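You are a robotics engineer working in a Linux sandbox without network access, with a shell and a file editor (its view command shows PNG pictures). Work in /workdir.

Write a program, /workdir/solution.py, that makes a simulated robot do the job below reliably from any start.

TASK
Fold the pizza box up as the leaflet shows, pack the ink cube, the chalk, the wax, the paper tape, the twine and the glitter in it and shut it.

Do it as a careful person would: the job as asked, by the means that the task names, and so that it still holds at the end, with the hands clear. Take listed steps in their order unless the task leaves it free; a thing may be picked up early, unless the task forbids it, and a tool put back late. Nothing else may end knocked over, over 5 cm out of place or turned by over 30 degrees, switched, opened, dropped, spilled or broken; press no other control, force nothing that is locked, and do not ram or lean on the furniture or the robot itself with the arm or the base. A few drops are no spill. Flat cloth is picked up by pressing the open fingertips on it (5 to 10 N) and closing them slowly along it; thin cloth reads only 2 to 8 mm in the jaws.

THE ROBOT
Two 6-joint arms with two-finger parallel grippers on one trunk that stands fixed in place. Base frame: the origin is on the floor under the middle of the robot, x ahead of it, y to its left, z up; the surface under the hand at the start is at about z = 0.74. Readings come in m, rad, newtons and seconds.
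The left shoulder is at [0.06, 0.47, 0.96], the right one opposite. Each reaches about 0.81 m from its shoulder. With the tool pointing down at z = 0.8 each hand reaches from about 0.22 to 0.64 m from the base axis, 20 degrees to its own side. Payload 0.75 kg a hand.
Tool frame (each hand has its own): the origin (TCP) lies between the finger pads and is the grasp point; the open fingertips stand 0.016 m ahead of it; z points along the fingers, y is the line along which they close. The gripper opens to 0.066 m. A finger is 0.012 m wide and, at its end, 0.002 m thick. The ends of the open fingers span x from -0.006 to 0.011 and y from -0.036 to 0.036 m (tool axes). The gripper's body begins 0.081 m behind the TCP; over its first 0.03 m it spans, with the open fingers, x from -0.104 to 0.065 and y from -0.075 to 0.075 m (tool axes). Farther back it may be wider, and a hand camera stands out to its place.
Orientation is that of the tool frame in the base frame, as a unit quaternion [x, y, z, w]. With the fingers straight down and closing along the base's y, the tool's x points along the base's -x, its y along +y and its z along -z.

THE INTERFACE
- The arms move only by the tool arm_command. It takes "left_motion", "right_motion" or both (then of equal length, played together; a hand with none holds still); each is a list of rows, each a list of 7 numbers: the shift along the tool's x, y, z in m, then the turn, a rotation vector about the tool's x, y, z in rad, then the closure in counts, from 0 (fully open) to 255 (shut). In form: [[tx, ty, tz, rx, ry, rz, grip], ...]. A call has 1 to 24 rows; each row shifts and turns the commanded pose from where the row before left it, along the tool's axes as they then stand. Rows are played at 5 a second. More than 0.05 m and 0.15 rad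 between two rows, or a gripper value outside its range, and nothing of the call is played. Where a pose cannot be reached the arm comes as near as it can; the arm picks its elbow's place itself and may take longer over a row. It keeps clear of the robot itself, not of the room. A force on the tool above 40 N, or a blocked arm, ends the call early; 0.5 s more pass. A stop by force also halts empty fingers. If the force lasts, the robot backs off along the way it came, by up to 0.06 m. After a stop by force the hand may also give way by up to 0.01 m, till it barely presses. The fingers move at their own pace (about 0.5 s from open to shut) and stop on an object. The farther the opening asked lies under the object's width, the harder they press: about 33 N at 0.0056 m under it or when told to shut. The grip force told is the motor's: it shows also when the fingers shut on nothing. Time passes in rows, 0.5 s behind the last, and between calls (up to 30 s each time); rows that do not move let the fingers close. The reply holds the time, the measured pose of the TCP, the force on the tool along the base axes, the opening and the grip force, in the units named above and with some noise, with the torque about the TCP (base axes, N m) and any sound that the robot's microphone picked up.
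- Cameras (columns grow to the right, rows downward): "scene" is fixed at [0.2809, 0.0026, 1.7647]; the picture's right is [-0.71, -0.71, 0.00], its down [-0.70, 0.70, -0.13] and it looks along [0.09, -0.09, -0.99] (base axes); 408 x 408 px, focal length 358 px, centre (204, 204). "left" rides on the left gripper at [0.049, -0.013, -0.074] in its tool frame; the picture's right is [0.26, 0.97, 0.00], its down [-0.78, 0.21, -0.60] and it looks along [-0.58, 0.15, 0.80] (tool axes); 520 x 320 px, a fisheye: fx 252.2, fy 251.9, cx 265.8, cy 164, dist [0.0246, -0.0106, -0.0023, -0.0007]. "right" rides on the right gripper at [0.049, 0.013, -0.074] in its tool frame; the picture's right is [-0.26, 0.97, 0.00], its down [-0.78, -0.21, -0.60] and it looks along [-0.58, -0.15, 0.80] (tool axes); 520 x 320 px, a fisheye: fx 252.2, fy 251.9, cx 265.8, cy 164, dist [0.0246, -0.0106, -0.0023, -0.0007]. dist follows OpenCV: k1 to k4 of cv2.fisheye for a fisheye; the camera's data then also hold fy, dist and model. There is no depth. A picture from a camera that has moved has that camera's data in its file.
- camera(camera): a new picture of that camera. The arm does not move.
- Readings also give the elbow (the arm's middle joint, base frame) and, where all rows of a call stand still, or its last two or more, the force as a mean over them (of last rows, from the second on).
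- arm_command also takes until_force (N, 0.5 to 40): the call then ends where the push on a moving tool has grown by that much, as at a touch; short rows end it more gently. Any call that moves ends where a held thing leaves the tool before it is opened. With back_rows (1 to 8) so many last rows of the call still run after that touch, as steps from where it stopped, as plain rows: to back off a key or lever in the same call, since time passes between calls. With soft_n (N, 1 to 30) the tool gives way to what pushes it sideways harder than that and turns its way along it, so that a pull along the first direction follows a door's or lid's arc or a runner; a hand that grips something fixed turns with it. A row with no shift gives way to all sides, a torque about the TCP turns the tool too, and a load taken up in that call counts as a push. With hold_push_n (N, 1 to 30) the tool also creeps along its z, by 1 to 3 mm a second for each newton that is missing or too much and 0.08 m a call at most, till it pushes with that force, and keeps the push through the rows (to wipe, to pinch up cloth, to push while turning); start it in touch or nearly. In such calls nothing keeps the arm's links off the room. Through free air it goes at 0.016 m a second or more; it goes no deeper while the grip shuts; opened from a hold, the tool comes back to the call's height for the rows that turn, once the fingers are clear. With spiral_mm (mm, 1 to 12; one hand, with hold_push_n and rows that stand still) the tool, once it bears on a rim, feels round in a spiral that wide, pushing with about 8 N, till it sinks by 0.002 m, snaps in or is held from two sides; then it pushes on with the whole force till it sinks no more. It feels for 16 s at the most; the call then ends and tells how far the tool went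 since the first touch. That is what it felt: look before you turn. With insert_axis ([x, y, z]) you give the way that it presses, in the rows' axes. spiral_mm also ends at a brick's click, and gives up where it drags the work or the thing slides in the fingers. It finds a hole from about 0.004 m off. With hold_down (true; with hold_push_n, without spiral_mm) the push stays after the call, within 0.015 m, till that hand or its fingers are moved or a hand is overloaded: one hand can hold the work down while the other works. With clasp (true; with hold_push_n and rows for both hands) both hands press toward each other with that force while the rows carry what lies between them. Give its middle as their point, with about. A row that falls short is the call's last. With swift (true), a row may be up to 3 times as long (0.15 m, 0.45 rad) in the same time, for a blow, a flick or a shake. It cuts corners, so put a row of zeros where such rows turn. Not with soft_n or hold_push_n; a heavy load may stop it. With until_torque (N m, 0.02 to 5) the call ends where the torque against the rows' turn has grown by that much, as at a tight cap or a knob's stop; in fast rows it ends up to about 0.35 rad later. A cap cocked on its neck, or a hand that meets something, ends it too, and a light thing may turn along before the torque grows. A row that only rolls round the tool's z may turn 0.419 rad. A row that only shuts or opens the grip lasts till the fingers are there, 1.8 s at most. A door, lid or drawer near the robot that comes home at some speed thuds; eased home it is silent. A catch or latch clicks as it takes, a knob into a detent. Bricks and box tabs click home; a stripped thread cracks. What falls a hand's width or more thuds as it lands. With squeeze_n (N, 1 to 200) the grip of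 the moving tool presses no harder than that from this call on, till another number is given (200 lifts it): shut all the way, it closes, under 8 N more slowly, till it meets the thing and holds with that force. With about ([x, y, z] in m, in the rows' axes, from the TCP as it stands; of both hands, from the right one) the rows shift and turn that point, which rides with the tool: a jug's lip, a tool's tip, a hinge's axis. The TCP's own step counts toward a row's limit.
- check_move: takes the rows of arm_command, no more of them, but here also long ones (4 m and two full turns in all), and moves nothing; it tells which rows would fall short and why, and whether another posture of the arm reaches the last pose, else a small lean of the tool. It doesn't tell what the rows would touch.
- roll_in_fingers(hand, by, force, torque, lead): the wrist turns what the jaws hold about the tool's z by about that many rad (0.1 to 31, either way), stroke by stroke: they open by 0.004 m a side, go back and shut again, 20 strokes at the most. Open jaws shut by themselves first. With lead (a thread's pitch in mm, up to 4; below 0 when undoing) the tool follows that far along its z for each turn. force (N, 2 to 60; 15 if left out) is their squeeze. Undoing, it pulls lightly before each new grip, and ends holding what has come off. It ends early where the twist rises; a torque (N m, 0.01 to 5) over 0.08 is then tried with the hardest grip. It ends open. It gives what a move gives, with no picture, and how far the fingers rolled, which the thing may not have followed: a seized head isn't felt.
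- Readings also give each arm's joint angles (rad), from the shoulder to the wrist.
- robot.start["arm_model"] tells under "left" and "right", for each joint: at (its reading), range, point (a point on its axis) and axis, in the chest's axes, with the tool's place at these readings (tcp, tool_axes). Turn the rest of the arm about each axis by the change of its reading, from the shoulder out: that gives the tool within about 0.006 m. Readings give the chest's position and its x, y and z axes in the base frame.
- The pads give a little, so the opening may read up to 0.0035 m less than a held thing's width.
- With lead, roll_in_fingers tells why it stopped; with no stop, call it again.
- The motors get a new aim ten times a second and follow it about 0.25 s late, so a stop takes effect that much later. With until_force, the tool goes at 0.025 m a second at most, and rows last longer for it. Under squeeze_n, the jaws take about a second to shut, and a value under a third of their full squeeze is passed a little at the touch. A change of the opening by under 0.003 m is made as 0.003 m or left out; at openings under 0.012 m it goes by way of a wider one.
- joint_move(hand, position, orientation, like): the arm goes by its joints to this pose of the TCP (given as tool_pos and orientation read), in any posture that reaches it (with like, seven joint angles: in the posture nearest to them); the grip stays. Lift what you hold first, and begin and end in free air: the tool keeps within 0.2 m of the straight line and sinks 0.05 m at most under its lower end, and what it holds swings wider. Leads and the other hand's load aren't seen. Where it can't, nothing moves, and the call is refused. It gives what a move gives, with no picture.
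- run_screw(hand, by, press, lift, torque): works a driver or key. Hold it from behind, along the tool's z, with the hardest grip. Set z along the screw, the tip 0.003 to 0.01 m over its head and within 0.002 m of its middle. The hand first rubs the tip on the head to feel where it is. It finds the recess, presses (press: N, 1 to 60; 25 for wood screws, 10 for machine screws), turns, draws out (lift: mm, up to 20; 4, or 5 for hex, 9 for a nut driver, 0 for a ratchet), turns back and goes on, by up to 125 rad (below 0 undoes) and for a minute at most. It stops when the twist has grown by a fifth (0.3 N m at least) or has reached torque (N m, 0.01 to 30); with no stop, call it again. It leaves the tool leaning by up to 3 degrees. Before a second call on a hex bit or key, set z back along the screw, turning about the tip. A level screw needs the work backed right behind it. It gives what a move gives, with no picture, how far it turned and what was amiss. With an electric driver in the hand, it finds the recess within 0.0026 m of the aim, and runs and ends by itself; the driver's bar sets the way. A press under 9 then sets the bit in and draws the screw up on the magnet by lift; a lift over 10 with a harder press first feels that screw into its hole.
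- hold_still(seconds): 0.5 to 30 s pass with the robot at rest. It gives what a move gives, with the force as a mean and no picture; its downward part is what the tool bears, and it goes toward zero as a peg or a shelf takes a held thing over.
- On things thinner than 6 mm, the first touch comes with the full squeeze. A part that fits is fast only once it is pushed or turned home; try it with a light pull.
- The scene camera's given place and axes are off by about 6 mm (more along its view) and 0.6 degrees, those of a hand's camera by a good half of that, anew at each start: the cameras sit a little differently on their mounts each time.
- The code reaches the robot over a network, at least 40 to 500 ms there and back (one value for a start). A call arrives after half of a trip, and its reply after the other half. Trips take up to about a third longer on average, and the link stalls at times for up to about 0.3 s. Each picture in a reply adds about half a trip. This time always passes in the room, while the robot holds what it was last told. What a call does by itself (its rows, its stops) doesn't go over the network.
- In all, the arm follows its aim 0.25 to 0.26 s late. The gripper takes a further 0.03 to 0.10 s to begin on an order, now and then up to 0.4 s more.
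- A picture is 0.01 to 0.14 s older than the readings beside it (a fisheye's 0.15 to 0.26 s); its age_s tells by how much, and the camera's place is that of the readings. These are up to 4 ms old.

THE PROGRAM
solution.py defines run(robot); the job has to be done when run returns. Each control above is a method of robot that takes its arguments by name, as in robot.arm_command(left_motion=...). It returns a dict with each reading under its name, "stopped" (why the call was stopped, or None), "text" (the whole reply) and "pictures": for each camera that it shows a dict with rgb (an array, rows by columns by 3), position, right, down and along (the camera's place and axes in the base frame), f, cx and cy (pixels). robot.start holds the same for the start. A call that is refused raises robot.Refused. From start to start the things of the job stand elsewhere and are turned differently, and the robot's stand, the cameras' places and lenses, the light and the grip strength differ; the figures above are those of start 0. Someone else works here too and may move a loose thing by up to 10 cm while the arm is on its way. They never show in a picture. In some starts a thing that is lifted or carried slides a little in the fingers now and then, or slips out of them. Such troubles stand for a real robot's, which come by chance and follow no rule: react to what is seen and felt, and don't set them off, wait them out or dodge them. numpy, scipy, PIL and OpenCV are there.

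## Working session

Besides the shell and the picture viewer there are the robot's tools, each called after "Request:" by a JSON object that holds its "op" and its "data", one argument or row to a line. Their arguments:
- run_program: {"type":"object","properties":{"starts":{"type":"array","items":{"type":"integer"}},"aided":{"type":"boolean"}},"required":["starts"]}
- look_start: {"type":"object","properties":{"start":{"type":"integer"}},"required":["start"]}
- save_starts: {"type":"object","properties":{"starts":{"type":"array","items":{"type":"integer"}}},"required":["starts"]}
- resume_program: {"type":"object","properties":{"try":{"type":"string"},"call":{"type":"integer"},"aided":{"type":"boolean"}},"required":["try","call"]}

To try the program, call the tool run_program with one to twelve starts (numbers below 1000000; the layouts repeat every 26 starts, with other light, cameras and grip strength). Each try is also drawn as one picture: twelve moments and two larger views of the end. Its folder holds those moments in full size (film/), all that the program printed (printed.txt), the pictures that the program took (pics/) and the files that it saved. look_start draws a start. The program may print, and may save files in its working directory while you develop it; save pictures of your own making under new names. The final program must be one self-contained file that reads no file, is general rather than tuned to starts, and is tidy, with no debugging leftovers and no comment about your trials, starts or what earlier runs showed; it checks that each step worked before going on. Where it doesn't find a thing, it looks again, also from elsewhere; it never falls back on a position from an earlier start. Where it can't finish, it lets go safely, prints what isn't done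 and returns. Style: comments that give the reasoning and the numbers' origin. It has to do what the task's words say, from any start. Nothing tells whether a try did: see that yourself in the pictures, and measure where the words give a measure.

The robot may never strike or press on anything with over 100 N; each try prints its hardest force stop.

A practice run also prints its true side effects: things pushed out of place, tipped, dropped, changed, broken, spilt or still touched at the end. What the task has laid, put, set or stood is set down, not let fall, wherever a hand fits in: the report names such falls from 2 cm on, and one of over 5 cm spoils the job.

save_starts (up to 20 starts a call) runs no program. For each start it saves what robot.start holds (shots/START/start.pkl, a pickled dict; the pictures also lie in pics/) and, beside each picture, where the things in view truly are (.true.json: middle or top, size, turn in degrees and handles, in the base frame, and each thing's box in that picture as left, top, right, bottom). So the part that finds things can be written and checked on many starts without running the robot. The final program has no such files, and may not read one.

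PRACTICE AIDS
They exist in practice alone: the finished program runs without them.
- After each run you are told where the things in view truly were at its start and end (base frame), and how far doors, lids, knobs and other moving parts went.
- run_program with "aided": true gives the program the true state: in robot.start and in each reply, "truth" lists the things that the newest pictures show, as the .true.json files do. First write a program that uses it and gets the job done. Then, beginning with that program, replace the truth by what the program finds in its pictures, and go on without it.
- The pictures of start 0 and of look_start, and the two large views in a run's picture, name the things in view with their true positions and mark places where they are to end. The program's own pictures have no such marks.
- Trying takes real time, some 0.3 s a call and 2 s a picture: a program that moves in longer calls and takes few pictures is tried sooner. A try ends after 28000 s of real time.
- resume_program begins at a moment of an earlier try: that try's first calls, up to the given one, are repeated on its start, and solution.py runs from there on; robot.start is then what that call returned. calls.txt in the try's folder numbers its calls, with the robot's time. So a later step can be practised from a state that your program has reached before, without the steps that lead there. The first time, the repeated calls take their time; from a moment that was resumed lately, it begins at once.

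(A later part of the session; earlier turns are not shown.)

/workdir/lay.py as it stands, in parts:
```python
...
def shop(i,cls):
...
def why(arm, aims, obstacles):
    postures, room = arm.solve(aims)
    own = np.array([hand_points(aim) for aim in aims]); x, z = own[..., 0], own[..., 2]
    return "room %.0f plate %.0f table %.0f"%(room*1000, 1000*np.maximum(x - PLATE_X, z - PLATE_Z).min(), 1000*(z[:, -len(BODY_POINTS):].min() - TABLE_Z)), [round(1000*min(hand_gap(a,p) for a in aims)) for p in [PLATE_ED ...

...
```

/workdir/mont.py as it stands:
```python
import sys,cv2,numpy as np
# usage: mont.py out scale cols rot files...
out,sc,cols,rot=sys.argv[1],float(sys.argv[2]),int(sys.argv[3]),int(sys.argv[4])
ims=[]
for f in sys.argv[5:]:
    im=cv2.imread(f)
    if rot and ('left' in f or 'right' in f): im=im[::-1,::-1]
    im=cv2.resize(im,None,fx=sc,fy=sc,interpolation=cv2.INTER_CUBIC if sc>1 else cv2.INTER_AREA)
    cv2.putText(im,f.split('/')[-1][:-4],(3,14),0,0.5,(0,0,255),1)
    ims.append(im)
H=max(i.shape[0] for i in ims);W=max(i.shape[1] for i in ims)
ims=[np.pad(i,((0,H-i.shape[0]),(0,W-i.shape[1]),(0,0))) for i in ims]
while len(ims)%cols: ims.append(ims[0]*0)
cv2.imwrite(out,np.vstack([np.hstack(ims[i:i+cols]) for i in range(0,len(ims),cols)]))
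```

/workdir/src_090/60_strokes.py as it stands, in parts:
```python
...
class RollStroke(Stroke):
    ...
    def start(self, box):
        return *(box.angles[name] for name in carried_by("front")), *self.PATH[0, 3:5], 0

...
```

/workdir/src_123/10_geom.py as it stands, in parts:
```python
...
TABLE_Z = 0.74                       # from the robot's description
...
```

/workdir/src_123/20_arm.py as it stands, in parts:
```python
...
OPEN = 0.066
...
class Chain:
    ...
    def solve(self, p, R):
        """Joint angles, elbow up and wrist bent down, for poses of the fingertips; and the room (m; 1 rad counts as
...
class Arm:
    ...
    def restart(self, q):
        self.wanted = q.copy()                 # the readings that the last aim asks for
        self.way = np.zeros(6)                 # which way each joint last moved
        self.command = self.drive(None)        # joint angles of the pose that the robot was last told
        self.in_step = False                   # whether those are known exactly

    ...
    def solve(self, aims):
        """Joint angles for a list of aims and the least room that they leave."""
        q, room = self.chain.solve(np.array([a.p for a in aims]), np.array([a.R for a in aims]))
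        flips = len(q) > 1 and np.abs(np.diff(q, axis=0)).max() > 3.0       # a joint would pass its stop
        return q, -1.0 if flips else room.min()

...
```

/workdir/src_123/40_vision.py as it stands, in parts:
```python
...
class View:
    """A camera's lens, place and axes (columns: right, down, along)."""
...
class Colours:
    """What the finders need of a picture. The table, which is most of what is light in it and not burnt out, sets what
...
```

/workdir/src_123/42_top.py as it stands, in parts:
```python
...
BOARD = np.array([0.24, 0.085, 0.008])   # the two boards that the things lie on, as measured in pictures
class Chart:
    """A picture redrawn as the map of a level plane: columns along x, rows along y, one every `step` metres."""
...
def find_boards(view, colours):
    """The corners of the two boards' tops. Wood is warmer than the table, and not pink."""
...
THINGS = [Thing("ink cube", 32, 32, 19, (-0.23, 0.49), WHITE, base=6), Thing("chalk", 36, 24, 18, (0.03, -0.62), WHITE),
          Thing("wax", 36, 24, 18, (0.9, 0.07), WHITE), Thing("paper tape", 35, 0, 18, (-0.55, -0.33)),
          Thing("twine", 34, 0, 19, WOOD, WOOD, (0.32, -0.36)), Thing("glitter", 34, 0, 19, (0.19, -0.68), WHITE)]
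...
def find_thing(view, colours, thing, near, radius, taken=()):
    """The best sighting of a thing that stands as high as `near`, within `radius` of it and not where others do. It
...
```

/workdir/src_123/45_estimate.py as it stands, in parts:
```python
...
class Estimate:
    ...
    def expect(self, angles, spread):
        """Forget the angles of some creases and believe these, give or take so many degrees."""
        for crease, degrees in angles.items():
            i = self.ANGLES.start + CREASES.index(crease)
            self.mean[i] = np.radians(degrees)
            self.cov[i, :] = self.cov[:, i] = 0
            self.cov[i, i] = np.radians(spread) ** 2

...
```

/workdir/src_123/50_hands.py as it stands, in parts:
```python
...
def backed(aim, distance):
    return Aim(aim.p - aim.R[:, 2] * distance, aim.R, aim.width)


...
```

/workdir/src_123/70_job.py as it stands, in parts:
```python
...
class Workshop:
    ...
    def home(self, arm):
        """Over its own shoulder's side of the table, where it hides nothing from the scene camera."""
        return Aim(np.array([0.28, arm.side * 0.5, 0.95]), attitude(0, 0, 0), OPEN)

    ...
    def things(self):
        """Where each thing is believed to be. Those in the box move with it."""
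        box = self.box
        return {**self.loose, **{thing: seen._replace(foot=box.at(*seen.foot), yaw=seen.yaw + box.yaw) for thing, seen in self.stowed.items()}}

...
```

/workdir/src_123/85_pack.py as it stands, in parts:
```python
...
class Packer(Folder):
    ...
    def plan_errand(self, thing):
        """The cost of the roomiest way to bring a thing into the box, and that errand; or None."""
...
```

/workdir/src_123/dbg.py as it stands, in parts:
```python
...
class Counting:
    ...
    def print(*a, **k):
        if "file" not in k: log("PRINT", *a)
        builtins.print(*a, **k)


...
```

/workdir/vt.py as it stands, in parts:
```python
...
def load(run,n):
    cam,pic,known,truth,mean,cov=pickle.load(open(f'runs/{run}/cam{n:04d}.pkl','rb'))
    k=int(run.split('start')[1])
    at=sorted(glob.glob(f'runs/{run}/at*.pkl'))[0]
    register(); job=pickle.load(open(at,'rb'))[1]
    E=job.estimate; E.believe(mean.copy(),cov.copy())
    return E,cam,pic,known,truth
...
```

```bash
cd /workdir && cat lay.py && cat src/20_arm.py src/25_hull.py && ls runs/123_start91/pics | grep scene.png | head -40 | tr '\n' ' '; ls runs/123_start95/pics | tail -30 | tr '\n' ' '
```

```text
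import json,glob,pickle,time,sys,numpy as np
exec(''.join(open(f).read() for f in sorted(glob.glob('/workdir/src/[0-9]*.py'))+['/workdir/src/dbg.py']))
def layout(i):
    T={}
    for f in glob.glob(f'/workdir/shots/{i}/**/*.true.json',recursive=True):
        j=json.load(open(f)); j=j if isinstance(j,list) else j.get('things',j)
        for t in j: T[t['name']]=t
    b=T['pizza box']
    box=Box(np.array([*b['centre'][:2],0.7415]),about(UP,wrap(b['yaw']+90)),{n:0 for n in CREASES})
    return box,T,pickle.load(open(f'/workdir/shots/{i}/start.pkl','rb'))
class Dummy:
    def __init__(s,start): s.start=start
def shop(i,cls):
    box,T,s=layout(i)
    W=cls(Dummy(s)); E=W.estimate
    E.mean[E.POSE]=[*box.origin[:2],np.radians(box.yaw)]
    for trio in (THINGS[:3],THINGS[3:]):
        c=np.array([T[t.name]['centre'] for t in trio]); d=max((a-b for a in c for b in c),key=np.linalg.norm)
        tb=[t for k,t in T.items() if k.endswith('board') and np.linalg.norm(np.array(t['centre'])-c.mean(0))<0.05]
        mid,yaw=(np.array(tb[0]['centre']),tb[0]['yaw']+90) if tb else (c.mean(0),bearing(d))
        W.boards.append(np.array([*mid[:2],0.748])+rectangle(0.24,0.085)@about(UP,yaw).T)
        for t in trio: W.loose[t]=Sighting(1,np.array([*T[t.name]["centre"][:2],0.748]),T[t.name]["yaw"],t)
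    pic=s['pictures']['scene']; C=Colours(pic,[]); v=View(pic)
    move,*_=find_box(v,C,box,[-2,0,2]); v=v.moved(np.array([-move[0],-move[1],0,0,0,0]))
    W.leaflet=find_leaflet(v,C,box_outlines(box)+W.boards)
    return W
def why(arm, aims, obstacles):
    postures, room = arm.solve(aims)
    own = np.array([hand_points(aim) for aim in aims]); x, z = own[..., 0], own[..., 2]
    return "room %.0f plate %.0f table %.0f"%(room*1000, 1000*np.maximum(x - PLATE_X, z - PLATE_Z).min(), 1000*(z[:, -len(BODY_POINTS):].min() - TABLE_Z)), [round(1000*min(hand_gap(a,p) for a in aims)) for p in [PLATE_EDGE]+[o.points for o in obstacles]]

# old checkpoints hold things with other fields; offline tools use a cast per run and camera
_CASTS={}
def casts_for(run,cam):
    if run not in _CASTS:
        _CASTS[run]={"left":[],"right":[],"scene":[]}
        for f in sorted(glob.glob(f'/workdir/runs/{run}/cam*.pkl'))[::3]:
            c,pic=pickle.load(open(f,'rb'))[:2]; Colours(pic,_CASTS[run][c])
    return list(_CASTS[run][cam])


# ---------------------------------------------------------------- arms

TIP = np.array([3.5, 0.0, 16.0]) * MM    # middle of the fingertips' edge in the tool frame
OPEN = 0.066
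JOINTS = [0, 1, 3, 4, 5, 6]              # the third of the seven readings is a joint that does not exist
# The servo stops short of its aim by its friction and hangs below it by the arm's weight. Both were fitted to steps
# in free air: rad, and rad for each N m of weight, with three masses (kg) at the elbow, the wrist and the gripper.
MASSES = np.array([0.6, 0.8, 1.0])
FRICTION = np.array([2.4, 2.5, 4.0, 3.4, 4.0, 3.3]) * 1e-3
FRICTION_BY_WEIGHT = np.array([0.0, 1.2, 0.8, 0.0, 0.0, 0.0]) * 1e-3
SAG_BY_WEIGHT = np.array([0.0, 2.1, 1.65, 0.0, 0.0, 0.0]) * 1e-3
STIFFNESS = np.array([74.0, 265.0, 285.0, 51.0, 130.0, 15.0])   # N m/rad, from pushes on the table
LAG = 0.067                              # m; from about 0.075 m behind its command an arm counts as blocked

# Where the middle of the fingertips is to be, the tool's axes, the opening, and the force (N) to push with there.
Aim = namedtuple("Aim", "p R width push", defaults=[None])


class Chain:
    """Kinematics of one arm, from the model that the robot gives: a turret, two links and a ball wrist."""

    def __init__(self, model, chest, chest_axes):
        frame = np.array(chest_axes).T
        self.low, self.high = np.array(model["range"])[JOINTS].T + [[0.12], [-0.12]]     # pushes need some of the range
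        self.low[4] = 0.2                                          # a straight wrist would spin
        self.points = np.array(model["point"])[JOINTS] @ frame.T + chest
        self.axes = np.array([frame @ unit(a) for a in np.array(model["axis"])[JOINTS]])
        self.tcp = frame @ model["tcp"] + chest
        self.tool = frame @ Rotation.from_matrix(np.array(model["tool_axes"]).T).as_matrix()
        self.tcp, self.tool, self.points, self.axes = self.links(-np.array(model["at"])[JOINTS], np.zeros(3))
        self.shoulder, elbow, wrist = self.points[[1, 2, 4]]
        self.wrist_in_tool = self.tool.T @ (wrist - self.tcp) - TIP
        self.down = -np.sign(self.axes[0, 2]) * self.axes[0]
        self.ahead = np.cross(self.down, self.axes[1])
        # The two links as complex numbers in the arm's plane: real part outward, imaginary part downward.
        plane = self.ahead + 1j * self.down
        self.upper, self.fore = (elbow - self.shoulder) @ plane, (wrist - elbow) @ plane
        self.span = abs(self.upper) + abs(self.fore) - 0.008       # the robot will not stretch the arm fully

    def links(self, q, point=TIP):
        """For joint angles (..., 6): a point of the tool, the tool's axes, and each joint's point and axis."""
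        R, t, points, axes = np.broadcast_to(np.eye(3), q.shape[:-1] + (3, 3)), 0.0, [], []
        for i in range(6):
            points.append(R @ self.points[i] + t)
            axes.append(R @ self.axes[i])
            R = R @ turns(self.axes[i], q[..., i])
            t = points[i] - R @ self.points[i]
        tool = R @ self.tool
        return R @ self.tcp + t + tool @ point, tool, np.stack(points, -2), np.stack(axes, -2)

    def jacobian(self, q, point=TIP):
        p, _, points, axes = self.links(q, point)
        return np.cross(axes, p - points).T

    def give(self, q, push):
        """How far the soft joints yield when the fingertips push with a force, or with as much of it as they may."""
        if push is None:
            return np.zeros(6)
        J = self.jacobian(q)
        most = LAG / np.maximum(0.6, np.linalg.norm(J, axis=0))
        return np.clip(J.T @ push / STIFFNESS, -most, most)

    def lag(self, p, push):
        """How far the turret, by far the softest joint, would let the fingertips at p fall behind under a push."""
        lever = p - self.shoulder
        return np.abs(np.cross(lever, push)[..., 2]) / STIFFNESS[0] * np.maximum(0.6, np.linalg.norm(lever[..., :2], axis=-1))

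    def weight(self, q):
        """The torque of the arm's own weight on each joint."""
        p, R, points, axes = self.links(q)
        masses = np.array([points[2], points[4], p - 0.14 * R[:, 2]])
        carried = np.arange(6) < np.array([[2], [4], [6]])
        return -9.8 * MASSES @ (np.cross(axes, masses[:, None] - points)[..., 2] * carried)

    def solve(self, p, R):
        """Joint angles, elbow up and wrist bent down, for poses of the fingertips; and the room (m; 1 rad counts as
        0.1 m) that is left to the arm's reach, its joint limits and the straight wrist."""
        wrist = p + R @ self.wrist_in_tool - self.shoulder
        ahead, aside = wrist @ self.ahead, wrist @ np.cross(self.axes[0], self.ahead)
        target = np.hypot(ahead, aside) + 1j * (wrist @ self.down)
        a, b = abs(self.upper), abs(self.fore)
        bend = np.arccos(np.clip((abs(target) ** 2 - a * a - b * b) / (2 * a * b), -1, 1))
        q1, q3 = np.arctan2(aside, ahead), bend - np.angle(self.fore / self.upper)
        q2 = np.angle(target / (self.upper + self.fore * np.exp(1j * q3)))
        arm = turns(self.axes[0], q1) @ turns(self.axes[1], q2 + q3)
        basis = np.array([np.cross(self.axes[4], self.axes[3]), self.axes[4], self.axes[3]])
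        M = basis @ np.swapaxes(arm, -1, -2) @ R @ self.tool.T @ basis.T
        q = np.stack([q1, q2, q3, np.arctan2(M[..., 1, 2], M[..., 0, 2]), np.arccos(np.clip(M[..., 2, 2], -1, 1)),
                      np.arctan2(M[..., 2, 1], -M[..., 2, 0]) * np.sign(self.axes[5] @ self.axes[3])], -1)
        return q, np.minimum(self.span - abs(target), 0.1 * np.minimum(q - self.low, self.high - q).min(-1))


class Arm:
    """One arm. Poses are those of the fingertips, as they truly lie."""

    def __init__(self, name, start):
        self.name = name
        self.side, self.mark = (1, "+") if name == "left" else (-1, "-")
        self.chain = Chain(start["arm_model"][name], start["chest position"], start["chest axes"])
        self.offset = np.zeros(6)              # true joint angles minus their readings
        self.width = OPEN
        self.read(start)
        self.restart(self.q)

    def restart(self, q):
        self.wanted = q.copy()                 # the readings that the last aim asks for
        self.way = np.zeros(6)                 # which way each joint last moved
        self.command = self.drive(None)        # joint angles of the pose that the robot was last told
        self.in_step = False                   # whether those are known exactly

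    def set_out(self, aim):
        """Take the next aim as a step from this one, so that the friction is made up for in that direction."""
        self.wanted, self.way = self.solve([aim])[0][0] - self.offset, np.zeros(6)

    def drive(self, push):
        """The command that holds the wanted angles against weight and friction and pushes with a force."""
        weight = self.chain.weight(self.wanted)
        command = self.wanted - SAG_BY_WEIGHT * weight + self.way * (FRICTION + FRICTION_BY_WEIGHT * np.abs(weight))
        return command + self.chain.give(self.wanted, push)

    def read(self, reply):
        q = np.array(reply[self.name + "_joint angles"])[JOINTS]
        # The joint readings are rounded to 1 mrad; the position reading is finer.
        at, J = self.chain.links(q, np.zeros(3))[0], self.chain.jacobian(q, np.zeros(3))
        self.q = q + J.T @ np.linalg.solve(J @ J.T + 0.02 * np.eye(3), reply[self.name + "_tool_pos"] - at)
        self.opening = reply[self.name + "_opening"]
        self.force = np.array(reply[self.name + "_wrist_force"])

    @property
    def now(self):
        return Aim(*self.chain.links(self.q + self.offset)[:2], self.opening)

    @property
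    def goal(self):
        return Aim(*self.chain.links(self.wanted + self.offset)[:2], self.width)

    def solve(self, aims):
        """Joint angles for a list of aims and the least room that they leave."""
        q, room = self.chain.solve(np.array([a.p for a in aims]), np.array([a.R for a in aims]))
        flips = len(q) > 1 and np.abs(np.diff(q, axis=0)).max() > 3.0       # a joint would pass its stop
        return q, -1.0 if flips else room.min()

    def risen(self, aim, height):
        """An aim that much higher, drawn in and with the wrist turned as far as it takes to leave the arm some room."""
        chain, up = self.chain, raised(aim, max(0, height))
        wrist = up.p + up.R @ chain.wrist_in_tool - chain.shoulder
        up = up._replace(p=up.p - unit(wrist) * max(0, np.linalg.norm(wrist) - chain.span + 0.004))
        q = np.unwrap(self.solve([aim, up])[0], axis=0)[1]
        return Aim(*chain.links(np.clip(q, chain.low + 0.04, chain.high - 0.04))[:2], aim.width)

    def run_on(self, aim):
        """Where the hand gets to if what it pushes against gives way."""
        q = self.solve([aim])[0][0]
        return Aim(*self.chain.links(q + self.chain.give(q, aim.push))[:2], aim.width)

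    def commands(self, aims):
        """Joint commands and openings that make the soft joints follow the aims and push as they ask. The fingers
        obey about one row sooner than the arm, so they are told one row later."""
        if aims[0].p is None:                  # stay, and only change the push
            return [(self.drive(aim.push), self.width) for aim in aims]
        postures, room = self.solve(aims)
        if room < -0.007:
            raise Failed(f"the {self.name} hand cannot reach {np.round(aims[-1].p, 3)}")
        there, out = self.wanted, []
        for q, aim in zip(postures, aims):
            self.wanted = q - self.offset
            moves = np.abs(self.wanted - there) > 0.001
            self.way = np.where(moves, np.sign(self.wanted - there), self.way)
            there = np.where(moves, self.wanted, there)
            out.append((self.drive(aim.push), self.width))
            self.width = aim.width
        return out if out[-1][1] == self.width else out + [(out[-1][0], self.width)]

    def step(self, command):
        """The shift and turn, in the tool's axes, from the last command to this one."""
        p, R, _, _ = self.chain.links(np.array([self.command, command]), np.zeros(3))
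        return R[0].T @ (p[1] - p[0]), turn_of(R[0].T @ R[1])

    def row(self, command, width):
        shift, rotation = self.step(command)
        self.command = command
        return [*map(float, shift), *map(float, rotation), int(round(255 * np.clip(1 - width / OPEN, 0, 1)))]


# ---------------------------------------------------------------- room

# The gripper's outline (mm; h is the height behind the fingertips), felt out with check_move at the base plate.
FINGER_H = np.array([0.0, 16, 36, 56, 66, 90]) * MM
FINGER_THICK = np.array([2.0, 8.5, 16.5, 24, 25.5, 28.5]) * MM
FINGER_FRONT = np.array([5.2, 8.5, 11.5, 17.5, 24.5, 28.5]) * MM
FINGER_BACK = np.array([5.2, 10.5, 18, 25.5, 29, 30]) * MM
# Rail, motor and wrist, hand camera, and the block on the tool's back: lowest and highest corner (x, y, h).
BODY = np.array([[(-32, -75, 92), (32, 75, 130)], [(-36, -36, 100), (36, 36, 250)],
                 [(25, -28, 88), (62, 28, 135)], [(-119, -26, 110), (-30, 26, 175)]]) * MM
BODY_POINTS = np.vstack([block(low, high, 0.035) for low, high in BODY])
FOREARM = 0.04
# The base plate overhangs the table; the robot refuses to come nearer to it than this.
PLATE_X, PLATE_Z = 0.176, 0.837
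PLATE_EDGE = np.array([(PLATE_X, y, PLATE_Z) for y in np.arange(-0.5, 0.5, 0.008)])
FLIP = np.array([1, 1, -1])


@lru_cache(maxsize=200)
def finger_points(width, height=FINGER_H[-1], count=10):
    """Points on the fingers' edges up to this height behind their tips (tool axes, from the middle of the tips)."""
    h = np.linspace(0, height, count)
    xs = (np.interp(h, FINGER_H, FINGER_FRONT), -np.interp(h, FINGER_H, FINGER_BACK))
    ys = (width / 2 + 0 * h, width / 2 + np.interp(h, FINGER_H, FINGER_THICK))
    return np.vstack([np.c_[x, side * y, -h] for x, y, side in product(xs, ys, (1, -1))])


def hand_points(aim):
    return aim.p + np.vstack([finger_points(aim.width), BODY_POINTS * FLIP]) @ aim.R.T


def arm_points(arm, aims):
    """Points on the hand and the forearm at these aims."""
    joints = arm.chain.links(arm.solve(aims)[0])[2]
    ring = np.vstack([np.eye(3), -np.eye(3)]) * FOREARM
    forearm = [j[4] + (j[2] - j[4]) * s + ring for j in joints for s in np.linspace(0, 0.6, 6)]
    return np.vstack([hand_points(aim) for aim in aims] + forearm)


def hand_gap(aim, points):
    """About how far the nearest of the points stays from the hand; below 0 inside it."""
    local = (points - aim.p) @ aim.R * FLIP
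    x, y, h = local.T
    local = local[(np.abs(x + 0.03) < 0.125) & (np.abs(y) < 0.11) & (np.abs(h - 0.125) < 0.16)].T
    if not local.size:
        return 0.035
    x, y, h = local[0], np.abs(local[1]) - aim.width / 2, local[2]
    finger = np.max([x - np.interp(h, FINGER_H, FINGER_FRONT), -x - np.interp(h, FINGER_H, FINGER_BACK),
                     -y, y - np.interp(h, FINGER_H, FINGER_THICK), -h, h - FINGER_H[-1]], 0)
    body = np.maximum(BODY[:, 0, :, None] - local, local - BODY[:, 1, :, None]).max(1)
    return min(finger.min(), body.min(), 0.035)


NO_ROOM = 3.0


def tight(share):
    """The cost of having only this share of the room that is wanted: up to 1, and beyond all limits with none."""
    return np.maximum(0.0, 1 - share) ** 2 + 2 * NO_ROOM * (share < 0)


def overtaxed(lag):
    return tight((1.6 * LAG - lag) / (0.7 * LAG))


def crowding(arm, aims, obstacles, limit=np.inf):
    """How tight it gets for an arm along the aims: 0 with all the room it wants, NO_ROOM or more where it would touch
    or not reach. The reckoning ends early once the limit is passed."""
    postures, room = arm.solve(aims)
    if room < 0:
        return np.inf
    own = np.array([hand_points(aim) for aim in aims])
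    cost = tight(room / 0.015) + tight((own[:, -len(BODY_POINTS):, 2].min() - TABLE_Z) / 0.02)
    cost += overtaxed(max((arm.chain.lag(aim.p, aim.push) for aim in aims if aim.push is not None), default=0))
    for obstacle in obstacles:
        if cost < limit:
            cost += obstacle.cost(aims, own)
    if cost < limit:
        joints = arm.chain.links(postures)[2]
        cost += sum(obstacle.forearm_cost(joints[:, 4], joints[:, 2]) for obstacle in obstacles)
    if cost < limit and (own[..., ::2] - [PLATE_X, PLATE_Z]).max(-1).min() < 0.07:
        # The robot keeps its commands clear of itself: off the true pose by the joints' offsets and by any push.
        told = postures - arm.offset + [arm.chain.give(q, aim.push) for q, aim in zip(postures, aims)]
        told = np.vstack([np.linspace(a, b, int(np.abs(b - a).max() / 0.15) + 1, endpoint=False) for a, b in zip(told, told[1:])] + [told[-1]])
        told = [Aim(p, R, max(aim.width for aim in aims)) for p, R in zip(*arm.chain.links(told)[:2])]
        cost += tight(min(min(hand_gap(aim, PLATE_EDGE), np.max(hand_points(aim)[:, ::2] - [PLATE_X, PLATE_Z], 1).min())
                          for aim in told) / 0.008)
    return cost


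class Obstacle:
    """Points that a hand and its forearm are to stay clear of: by `wanted` if they can, and by `least` at any rate."""

    def __init__(self, points, wanted, least=0.0, weight=1):
        self.points, self.wanted, self.least, self.weight = points, wanted, least, weight
        self.low, self.high = points.min(0, initial=np.inf) - wanted, points.max(0, initial=-np.inf) + wanted
        self.tall = points[points[:, 2] > TABLE_Z + 0.06][::3]

    def allowing(self, aim):
        """The same for a hand that has to get away from this aim, however near it is."""
        return Obstacle(self.points, self.wanted, min(self.least, hand_gap(aim, self.points) - 0.002))

    def price(self, gap):
        return self.weight * tight((gap - self.least) / (self.wanted - self.least))

    def cost(self, aims, own):
        """For a hand at these aims, where it has the points `own`."""
        near = ((own.max(1) > self.low) & (own.min(1) < self.high)).all(1)
        return self.price(min((hand_gap(aim, self.points) for aim, look in zip(aims, near) if look), default=np.inf))

    def forearm_cost(self, wrists, elbows):
        to, bone = self.tall[:, None] - wrists, elbows - wrists
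        along = np.clip((to * bone).sum(-1) / (bone * bone).sum(-1), 0, 1)
        return self.price(np.linalg.norm(to - along[..., None] * bone, axis=-1).min(initial=np.inf) - FOREARM)


def arm_obstacle(arm, aims):
    return Obstacle(arm_points(arm, aims), 0.028, 0.005)


def roomiest(arm, options, obstacles, limit=NO_ROOM):
    """The total cost and the aims of the best of some pairs (price, aims); no aims if none stays under the limit."""
    return (cheapest(options, lambda aims, left: crowding(arm, aims, obstacles, left), 1, limit) + [(np.inf, None)])[0]


def cheapest(options, cost, count=1, limit=NO_ROOM):
    """The best few (total, option) of pairs (price, option), where cost(option, limit) >= 0 adds to the price."""
    best = []
    for price, option in sorted(options, key=lambda pair: pair[0]):
        if price >= limit:
            break
        total = price + cost(option, limit - price)
        if total < limit:
            best = sorted(best + [(total, option)], key=lambda pair: pair[0])[:count]
            limit = best[-1][0] if len(best) == count else limit
    return best
000_scene.png 003_scene.png 033_scene.png 041_scene.png 086_scene.png 122_scene.png 139_scene.png 159_scene.png 182_scene.png 197_scene.png 211_scene.png 223_scene.png 238_scene.png 276_scene.png 289_scene.png 332_scene.png 346_scene.png 376_scene.png 390_scene.png 423_scene.png 438_scene.png 467_scene.png 483_scene.png 605_scene.png 501_left.json 501_left.png 505_right.json 505_right.png 510_scene.json 510_scene.png 511_left.json 511_left.png 518_left.json 518_left.png 526_scene.json 526_scene.png 528_right.json 528_right.png 534_scene.json 534_scene.png 536_right.json 536_right.png 542_scene.json 542_scene.png 544_right.json 544_right.png 550_scene.json 550_scene.png 552_right.json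 552_right.png 558_scene.json 558_scene.png 560_right.json 560_right.png 
```

```bash
cd /workdir && export OMP_NUM_THREADS=1 OPENBLAS_NUM_THREADS=1 && cat > t95.py <<'E'
from lay import *
W=shop(95,Job); E=W.estimate
E.mean[E.POSE]=[0.343,-0.003,np.radians(-6)]
E.expect({"side+":90,"side-":90,"front ear+":90,"front ear-":90,"back ear+":86,"back ear-":86,"front":90,"top":90,"inner":90,"back":40,"lid":0,"wing+":92,"wing-":92,"flap":64},1)
for a in W.arms: a.restart(a.solve([W.home(a)])[0][0]); a.q=a.wanted.copy()
t=THINGS[0]
print(W.things[t])
c,e=W.plan_errand(t)
print(c,e.arm.name,e.grasp.p,e.grasp.R.round(2).tolist())
end=backed(e.grasp,0.06)._replace(width=OPEN)
print(e.arm.solve([end]), e.arm.chain.low.round(2), e.arm.chain.high.round(2), e.arm.chain.shoulder)
print(why(e.arm,[end],[]))
E
python3 t95.py; python3 mont.py v/b91.png 0.8 4 0 runs/123_start91/pics/{041,086,122,139,159,182,197,211}_scene.png
```

```text
Sighting(score=1, foot=array([0.4, 0.2, 0.7]), yaw=-71.0, shape=Thing(name='ink cube', length=32, width=32, height=19, tint=(-0.23, 0.49), middle=(-0.03, 0.04), side=None, rolls=False, base=6))
0.10064625850340196 left [0.4 0.2 0.8] [[0.33, -0.95, 0.0], [-0.95, -0.33, 0.0], [0.0, 0.0, -1.0]]
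(array([[0.6, 0.3, 2. , 0. , 0.8, 2.5]]), np.float64(0.041376603143701424)) [-2.9 -1.7  0.1 -2.9  0.2 -2.9] [2.9 1.1 3.  2.9 2.1 2.9] [0.1 0.5 1. ]
('room 41 plate 111 table 159', [35])
```

View /workdir/v/b91.png

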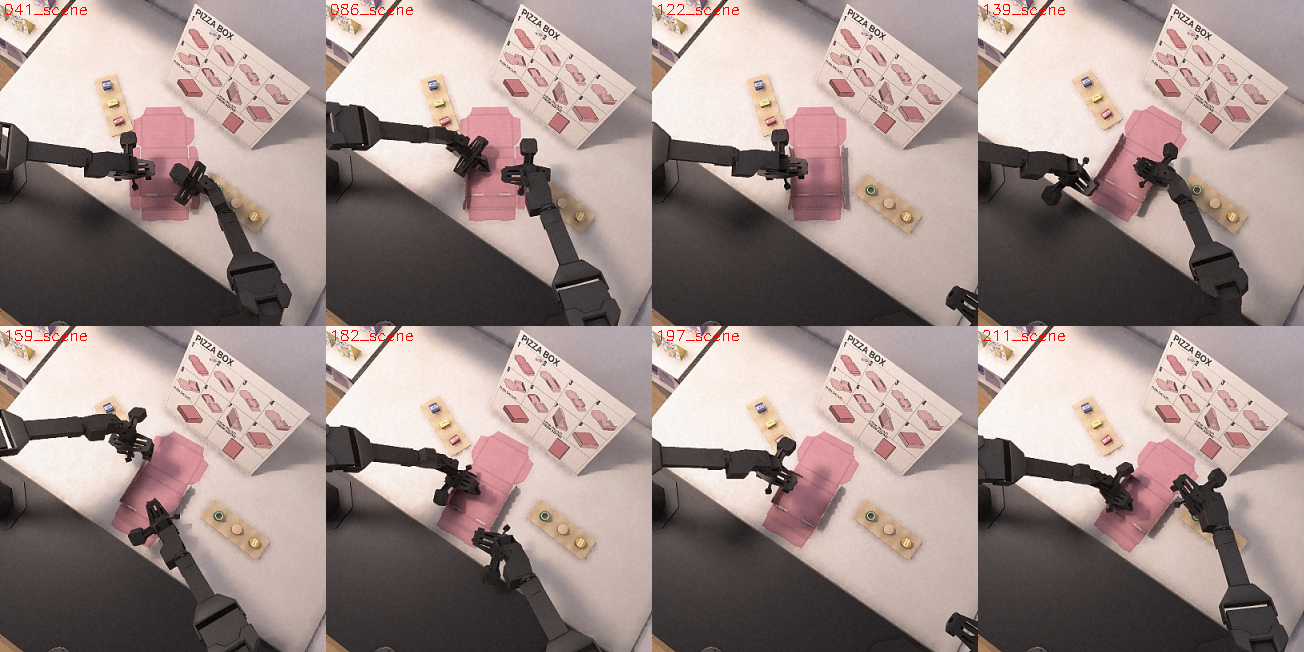

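```bash
cd /workdir && export OMP_NUM_THREADS=1 OPENBLAS_NUM_THREADS=1 && cat runs/123_start95/pics/526_scene.json; cat >> t95.py <<'E'
def load_pic(p):
    j=json.load(open(p+'.json')); j['rgb']=cv2.imread(p+'.png')[...,::-1].copy(); return j
s=pickle.load(open('shots/95/start.pkl','rb'))
for n in ('003','526','534'):
    f=glob.glob(f'runs/123_start95/pics/{n}_scene.png')
    if not f: continue
    pic={**s['pictures']['scene'],'rgb':cv2.imread(f[0])[...,::-1].copy()}
    C=Colours(pic,[]); v=View(pic)
    boards=find_boards(v,C)
    for t in THINGS:
        seen=max((find_thing(v,C,t,c.mean(0),0.14) for c in boards),key=lambda s:s.score)
        wide=find_thing(v,C,t,np.array([0.42,0,TABLE_Z]),0.5)
        print(n,t.name,round(float(seen.score),2),(seen.foot*1000).round(),'| wide',round(float(wide.score),2),(wide.foot*1000).round())
E
python3 t95.py; ls runs/123_start91/pics | grep png | sed -n '20,50p' | tr '\n' ' '; sed -n '105,135p' runs/123_start91/calls.txt | tr '\n' ';'
```

```text
{"position": [0.3193, -0.1719, 1.7728], "right": [0.8492, -0.5281, 0.0], "down": [-0.5159, -0.8297, -0.2133], "along": [0.1126, 0.1811, -0.977], "f": 372.7, "cx": 204.0, "cy": 204.0, "age_s": 0.036}Sighting(score=1, foot=array([0.4, 0.2, 0.7]), yaw=-71.0, shape=Thing(name='ink cube', length=32, width=32, height=19, tint=(-0.23, 0.49), middle=(-0.03, 0.04), side=None, rolls=False, base=6))
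0.10064625850340196 left [0.4 0.2 0.8] [[0.33, -0.95, 0.0], [-0.95, -0.33, 0.0], [0.0, 0.0, -1.0]]
(array([[0.6, 0.3, 2. , 0. , 0.8, 2.5]]), np.float64(0.041376603143701424)) [-2.9 -1.7  0.1 -2.9  0.2 -2.9] [2.9 1.1 3.  2.9 2.1 2.9] [0.1 0.5 1. ]
('room 41 plate 111 table 159', [35])
003 ink cube 0.29 [367. 245. 748.] | wide 0.78 [ 22. 417. 740.]
003 chalk 0.88 [435. 277. 748.] | wide 0.88 [436. 281. 740.]
003 wax 0.83 [506. 306. 748.] | wide 0.83 [508. 310. 740.]
003 paper tape 0.85 [ 416. -285.  748.] | wide 0.83 [ 417. -286.  740.]
003 twine 0.82 [ 476. -240.  748.] | wide 0.75 [ 575. -199.  740.]
003 glitter 0.95 [ 536. -192.  748.] | wide 0.95 [ 537. -193.  740.]
526 ink cube 0.31 [364. 248. 748.] | wide 0.79 [ 24. 422. 740.]
526 chalk 0.89 [434. 277. 748.] | wide 0.89 [435. 281. 740.]
526 wax 0.83 [505. 307. 748.] | wide 0.84 [507. 311. 740.]
526 paper tape 0.86 [ 416. -285.  748.] | wide 0.83 [ 417. -286.  740.]
526 twine 0.83 [ 476. -240.  748.] | wide 0.75 [ 571. -193.  740.]
526 glitter 0.96 [ 536. -192.  748.] | wide 0.95 [ 538. -192.  740.]
534 ink cube 0.29 [364. 248. 748.] | wide 0.6 [ 10. 395. 740.]
534 chalk 0.89 [434. 278. 748.] | wide 0.89 [435. 281. 740.]
534 wax 0.83 [505. 307. 748.] | wide 0.84 [507. 311. 740.]
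534 paper tape 0.85 [ 416. -285.  748.] | wide 0.83 [ 417. -286.  740.]
534 twine 0.82 [ 476. -240.  748.] | wide 0.76 [ 571. -194.  740.]
534 glitter 0.95 [ 536. -192.  748.] | wide 0.95 [ 537. -193.  740.]
086_scene.png 087_right.png 106_right.png 117_right.png 122_scene.png 123_left.png 130_left.png 133_right.png 139_scene.png 140_left.png 147_left.png 154_right.png 159_scene.png 160_left.png 167_left.png 175_left.png 182_scene.png 183_right.png 190_right.png 197_scene.png 198_left.png 204_left.png 206_left.png 211_scene.png 212_right.png 218_right.png 223_scene.png 224_left.png 230_left.png 232_left.png 238_scene.png 105 252.4 s arm_command;106 258.1 s arm_command;107 258.3 s camera;108 260.8 s arm_command;109 262.1 s arm_command;110 267.7 s arm_command;111 273.1 s arm_command;112 273.3 s camera;113 273.9 s camera;114 280.1 s arm_command;115 286.2 s arm_command;116 288.9 s hold_still;117 293.3 s arm_command;118 295.2 s arm_command;119 295.5 s camera;120 298.2 s arm_command;121 304.7 s arm_command;122 305.9 s arm_command;123 311.5 s arm_command;124 315.3 s arm_command;125 315.6 s camera;126 318.1 s arm_command;127 319.5 s arm_command;128 324.1 s arm_command;129 324.3 s camera;130 325.0 s camera;131 331.5 s arm_command;132 337.1 s arm_command;133 339.8 s hold_still;134 344.4 s arm_command;135 346.4 s arm_command;
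```

```bash
cd /workdir && python3 - <<'E'
import cv2,numpy as np
p='runs/123_start91/pics/'
a=[cv2.imread(p+n+'.png') for n in ('123_left','130_left','133_right','140_left')]
top=np.vstack([np.hstack(a[:2]),np.hstack(a[2:])])
s=[cv2.resize(cv2.imread(p+n+'.png')[70:330,70:330],(520,520),interpolation=cv2.INTER_CUBIC) for n in ('122_scene','139_scene')]
cv2.imwrite('v/b91.png',np.vstack([top,np.hstack(s)]))
E
cat runs/123_start91/pics/{123,130}_left.json; grep -n "def side_grips" -A16 src/60_strokes.py
```

```text
{"position": [0.2796, 0.0594, 0.9095], "right": [-0.7142, 0.6896, -0.1192], "down": [0.5275, 0.6424, 0.556], "along": [0.46, 0.3342, -0.8226], "f": 252.2, "cx": 265.8, "cy": 164.0, "fy": 251.9, "dist": [0.0246, -0.0106, -0.0023, -0.0007], "model": "fisheye", "age_s": 0.19}{"position": [0.3048, 0.144, 0.9067], "right": [-0.2353, 0.9619, -0.1391], "down": [0.7835, 0.2724, 0.5584], "along": [0.5751, 0.0224, -0.8178], "f": 252.2, "cx": 265.8, "cy": 164.0, "fy": 251.9, "dist": [0.0246, -0.0106, -0.0023, -0.0007], "model": "fisheye", "age_s": 0.203}403:def side_grips(box, arm):
404-    """Ways (price, aim) to pinch the side wall that is nearer to an arm."""
405-    crease, angle = Crease(box, "side" + arm.mark), box.angles["side" + arm.mark]
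406-    return [(abs(station) / 300 + abs(sideways) / 150,
407-             Aim(crease.origin + (station * crease.along + 24 * crease.way(angle)) * MM, astride(crease, 90 - angle, sideways, flip), 0.03))
408-            for station, sideways, flip in product((0, -30, 30), (0, -15, 15, -30, 30), (1, -1))]
```

View /workdir/v/b91.png

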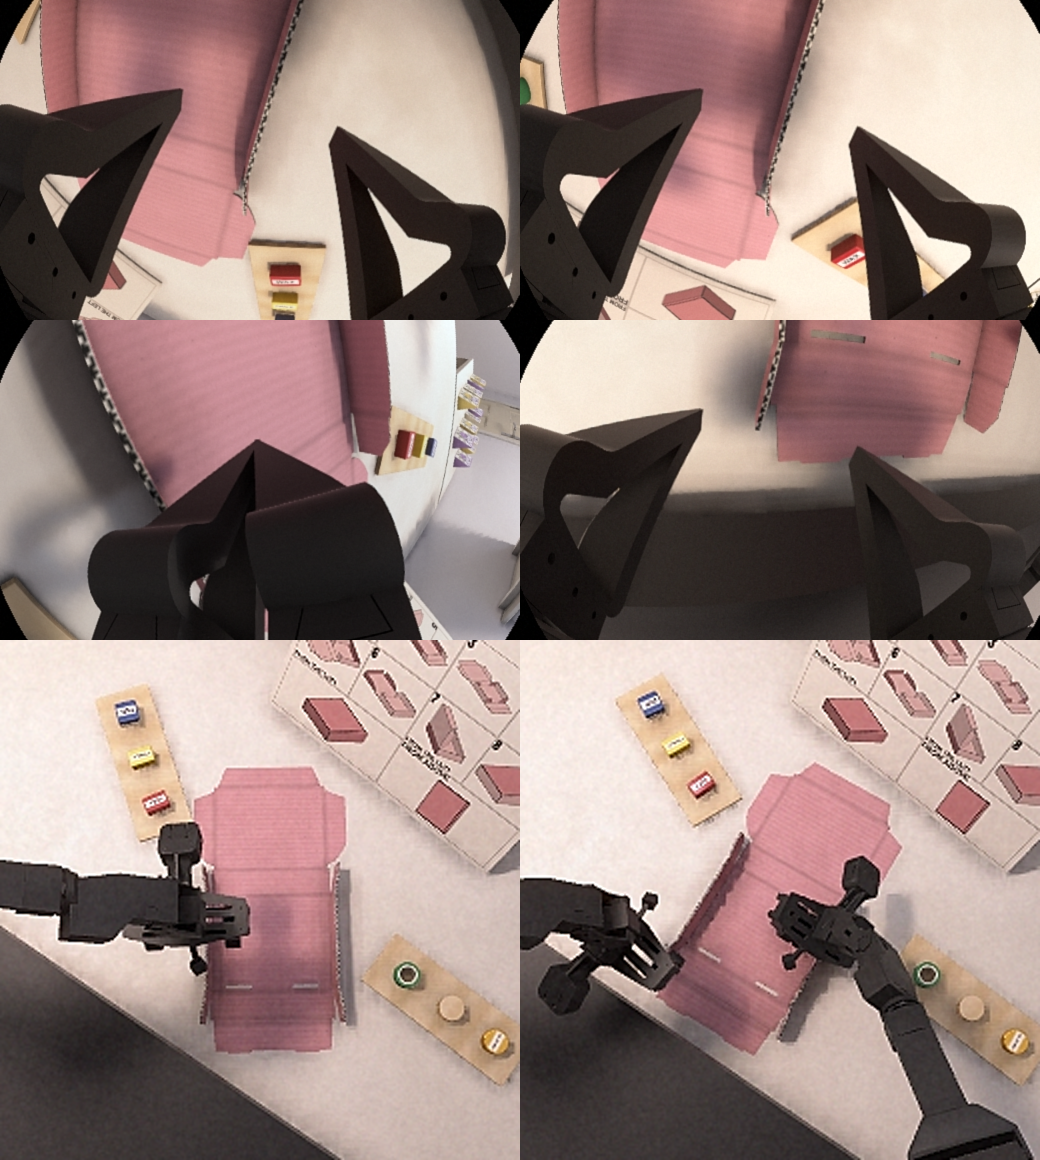

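```bash
cd /workdir && export OMP_NUM_THREADS=1 OPENBLAS_NUM_THREADS=1 && cat > t91.py <<'E'
from lay import *
np.set_printoptions(precision=3)
W=shop(91,Job); E=W.estimate
print('true boards',[(b.mean(0)*1000).round() for b in W.boards], 'leaflet', W.leaflet)
s=pickle.load(open('shots/91/start.pkl','rb'))
for n in ('003','033'):
    pic={**s['pictures']['scene'],'rgb':cv2.imread(f'runs/123_start91/pics/{n}_scene.png')[...,::-1].copy()}
    C=Colours(pic,[]); v=View(pic)
    boards=find_boards(v,C)
    print(n,[(b.mean(0)*1000).round() for b in boards])
    chart, middle = Chart(v, TABLE_Z + BOARD[2]), np.array([0.45, 0, TABLE_Z + BOARD[2]])
    wood = np.where(C.pink > 0.17, -1, np.clip((C.warm - 0.13) / 0.06, -1, 1)) * C.free
    cv2.imwrite('v/wood.png',np.hstack([pic['rgb'][...,::-1],cv2.cvtColor(np.uint8(127+127*wood),cv2.COLOR_GRAY2BGR),cv2.cvtColor(np.uint8(np.clip(C.warm*600,0,255)),cv2.COLOR_GRAY2BGR)]))
    for t in THINGS:
        seen=max((find_thing(v,C,t,c.mean(0),0.14) for c in boards),key=lambda s:s.score)
        wide=find_thing(v,C,t,np.array([0.42,0,TABLE_Z]),0.5)
        print(n,t.name,round(float(seen.score),2),(seen.foot*1000).round(),'| wide',round(float(wide.score),2),(wide.foot*1000).round())
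E
python3 t91.py; grep -n "class Colours" -A48 src/40_vision.py
```

```text
true boards [array([494., 323., 748.]), array([ 427., -246.,  748.])] leaflet [array([ 0.616, -0.241,  0.74 ]), array([0.675, 0.238, 0.74 ])]
003 [array([ 426., -249.,  748.]), array([489., 321., 748.])]
003 ink cube 0.82 [538. 383. 748.] | wide 0.82 [540. 386. 740.]
003 chalk 0.85 [491. 324. 748.] | wide 0.86 [491. 325. 740.]
003 wax 0.75 [447. 264. 748.] | wide 0.75 [448. 267. 740.]
003 paper tape 0.91 [ 434. -172.  748.] | wide 0.91 [ 435. -172.  740.]
003 twine 0.94 [ 428. -247.  748.] | wide 0.82 [ 393. -350.  740.]
003 glitter 0.94 [ 423. -320.  748.] | wide 0.93 [ 424. -324.  740.]
033 [array([ 426., -249.,  748.]), array([489., 321., 748.])]
033 ink cube 0.82 [538. 383. 748.] | wide 0.82 [540. 386. 740.]
033 chalk 0.86 [489. 322. 748.] | wide 0.86 [491. 325. 740.]
033 wax 0.7 [445. 265. 748.] | wide 0.71 [447. 268. 740.]
033 paper tape 0.92 [ 433. -172.  748.] | wide 0.92 [ 435. -172.  740.]
033 twine 0.94 [ 428. -247.  748.] | wide 0.8 [ 394. -350.  740.]
033 glitter 0.94 [ 423. -320.  748.] | wide 0.93 [ 424. -324.  740.]
41:class Colours:
42-    """What the finders need of a picture. The table, which is most of what is light in it and not burnt out, sets what
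43-    counts as grey. `casts` gathers that over one camera's pictures, since a board may fill a single one."""
44-
45-    def __init__(self, picture, casts):
46-        rgb = cv2.GaussianBlur(picture["rgb"].astype(np.float32), (0, 0), 0.7) + 4
47-        self.light = rgb.mean(-1)
48-        white = np.percentile(self.light, 90)
49-        cast = rgb / rgb[..., 1:2]
50-        plain = (self.light > 0.5 * white) & (cast[..., 0] * cast[..., 2] < 1.25) & (rgb.max(-1) < 253)
51-        if plain.any():
52-            casts.append(np.median(cast[plain], 0))
53-        self.rgb = np.float32(rgb / (np.median(casts, 0) if casts else 1))
54-        burnt = rgb > 255
55-        self.rgb = np.where(burnt, np.maximum(self.rgb, self.rgb[..., 1:2]), self.rgb)
56-        red, green, blue = self.rgb.transpose(2, 0, 1)
57-        # Pink card has more red and blue than green; table and wood do not. The ratio holds in light and shade, the
58-        # difference keeps a blurred edge in its place. The card reads 0.35, but only half of that with its red burnt out.
59-        pink = np.log(red * blue / green ** 2)
60-        self.pink = np.where(burnt[..., 0] & ~burnt[..., 1], np.maximum(pink, np.minimum(2 * pink, 0.35)), pink)
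61-        self.chroma = red + blue - 2 * green
62-        self.warm = np.log(red / blue)
63-        # The robot is dark and has no colour. So are the flutes in a cut edge and the shadow under it, but they form a
64-        # narrow strip, whereas all narrow parts of the robot lie near broad ones.
65-        dark = np.uint8((self.light < 0.4 * white) & (np.ptp(self.rgb, axis=-1) < 22))
66-        narrow, broad = (cv2.morphologyEx(dark, cv2.MORPH_OPEN, disc(radius)) for radius in (3, 8))
67-        robot = narrow & cv2.dilate(broad, disc(20))
68-        self.free = np.float32(1 - cv2.dilate(robot, disc(3), borderValue=1))
69-
70-
71-Edges = namedtuple("Edges", "points panels uv normal")
72-
73-
74-def expected_edges(view, box, colours, names=NAMES):
75-    """Rim points of these panels at which pink gives way to something else for two pixels or more, and which the robot
76-    does not hide: point of the blank, panel, pixel, and the normal that leads away from the pink."""
77-    pick = np.flatnonzero(np.isin(RIM_PANEL, [NAMES.index(name) for name in names]))
78-    places = box.place(RIM_POINTS[pick], RIM_PANEL[pick])
79-    seen = sample(colours.free, view.project(places)) > 0.9
80-    pick, places = pick[seen], places[seen]
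81-    ways = box.place(RIM_POINTS[pick] + RIM_WAYS[pick] * MM, RIM_PANEL[pick]) - places
82-    rays = places - view.position
83-    across = np.cross(rays, ways)
84-    across *= np.linalg.norm(rays, axis=1)[:, None] / np.linalg.norm(across, axis=1)[:, None] / view.picture["f"]
85-    across[box.shows_pink(view.position, rays + 0.3 * across)] *= -1
86-    for pixels in (-0.3, 0.3, -2, 2):
87-        keep = box.shows_pink(view.position, rays + pixels * across) == (pixels < 0)
88-        pick, rays, ways, across = pick[keep], rays[keep], ways[keep], across[keep]
89-    uv, ahead, aside = (view.project(view.position + rays + step) for step in (0, ways, across))
```

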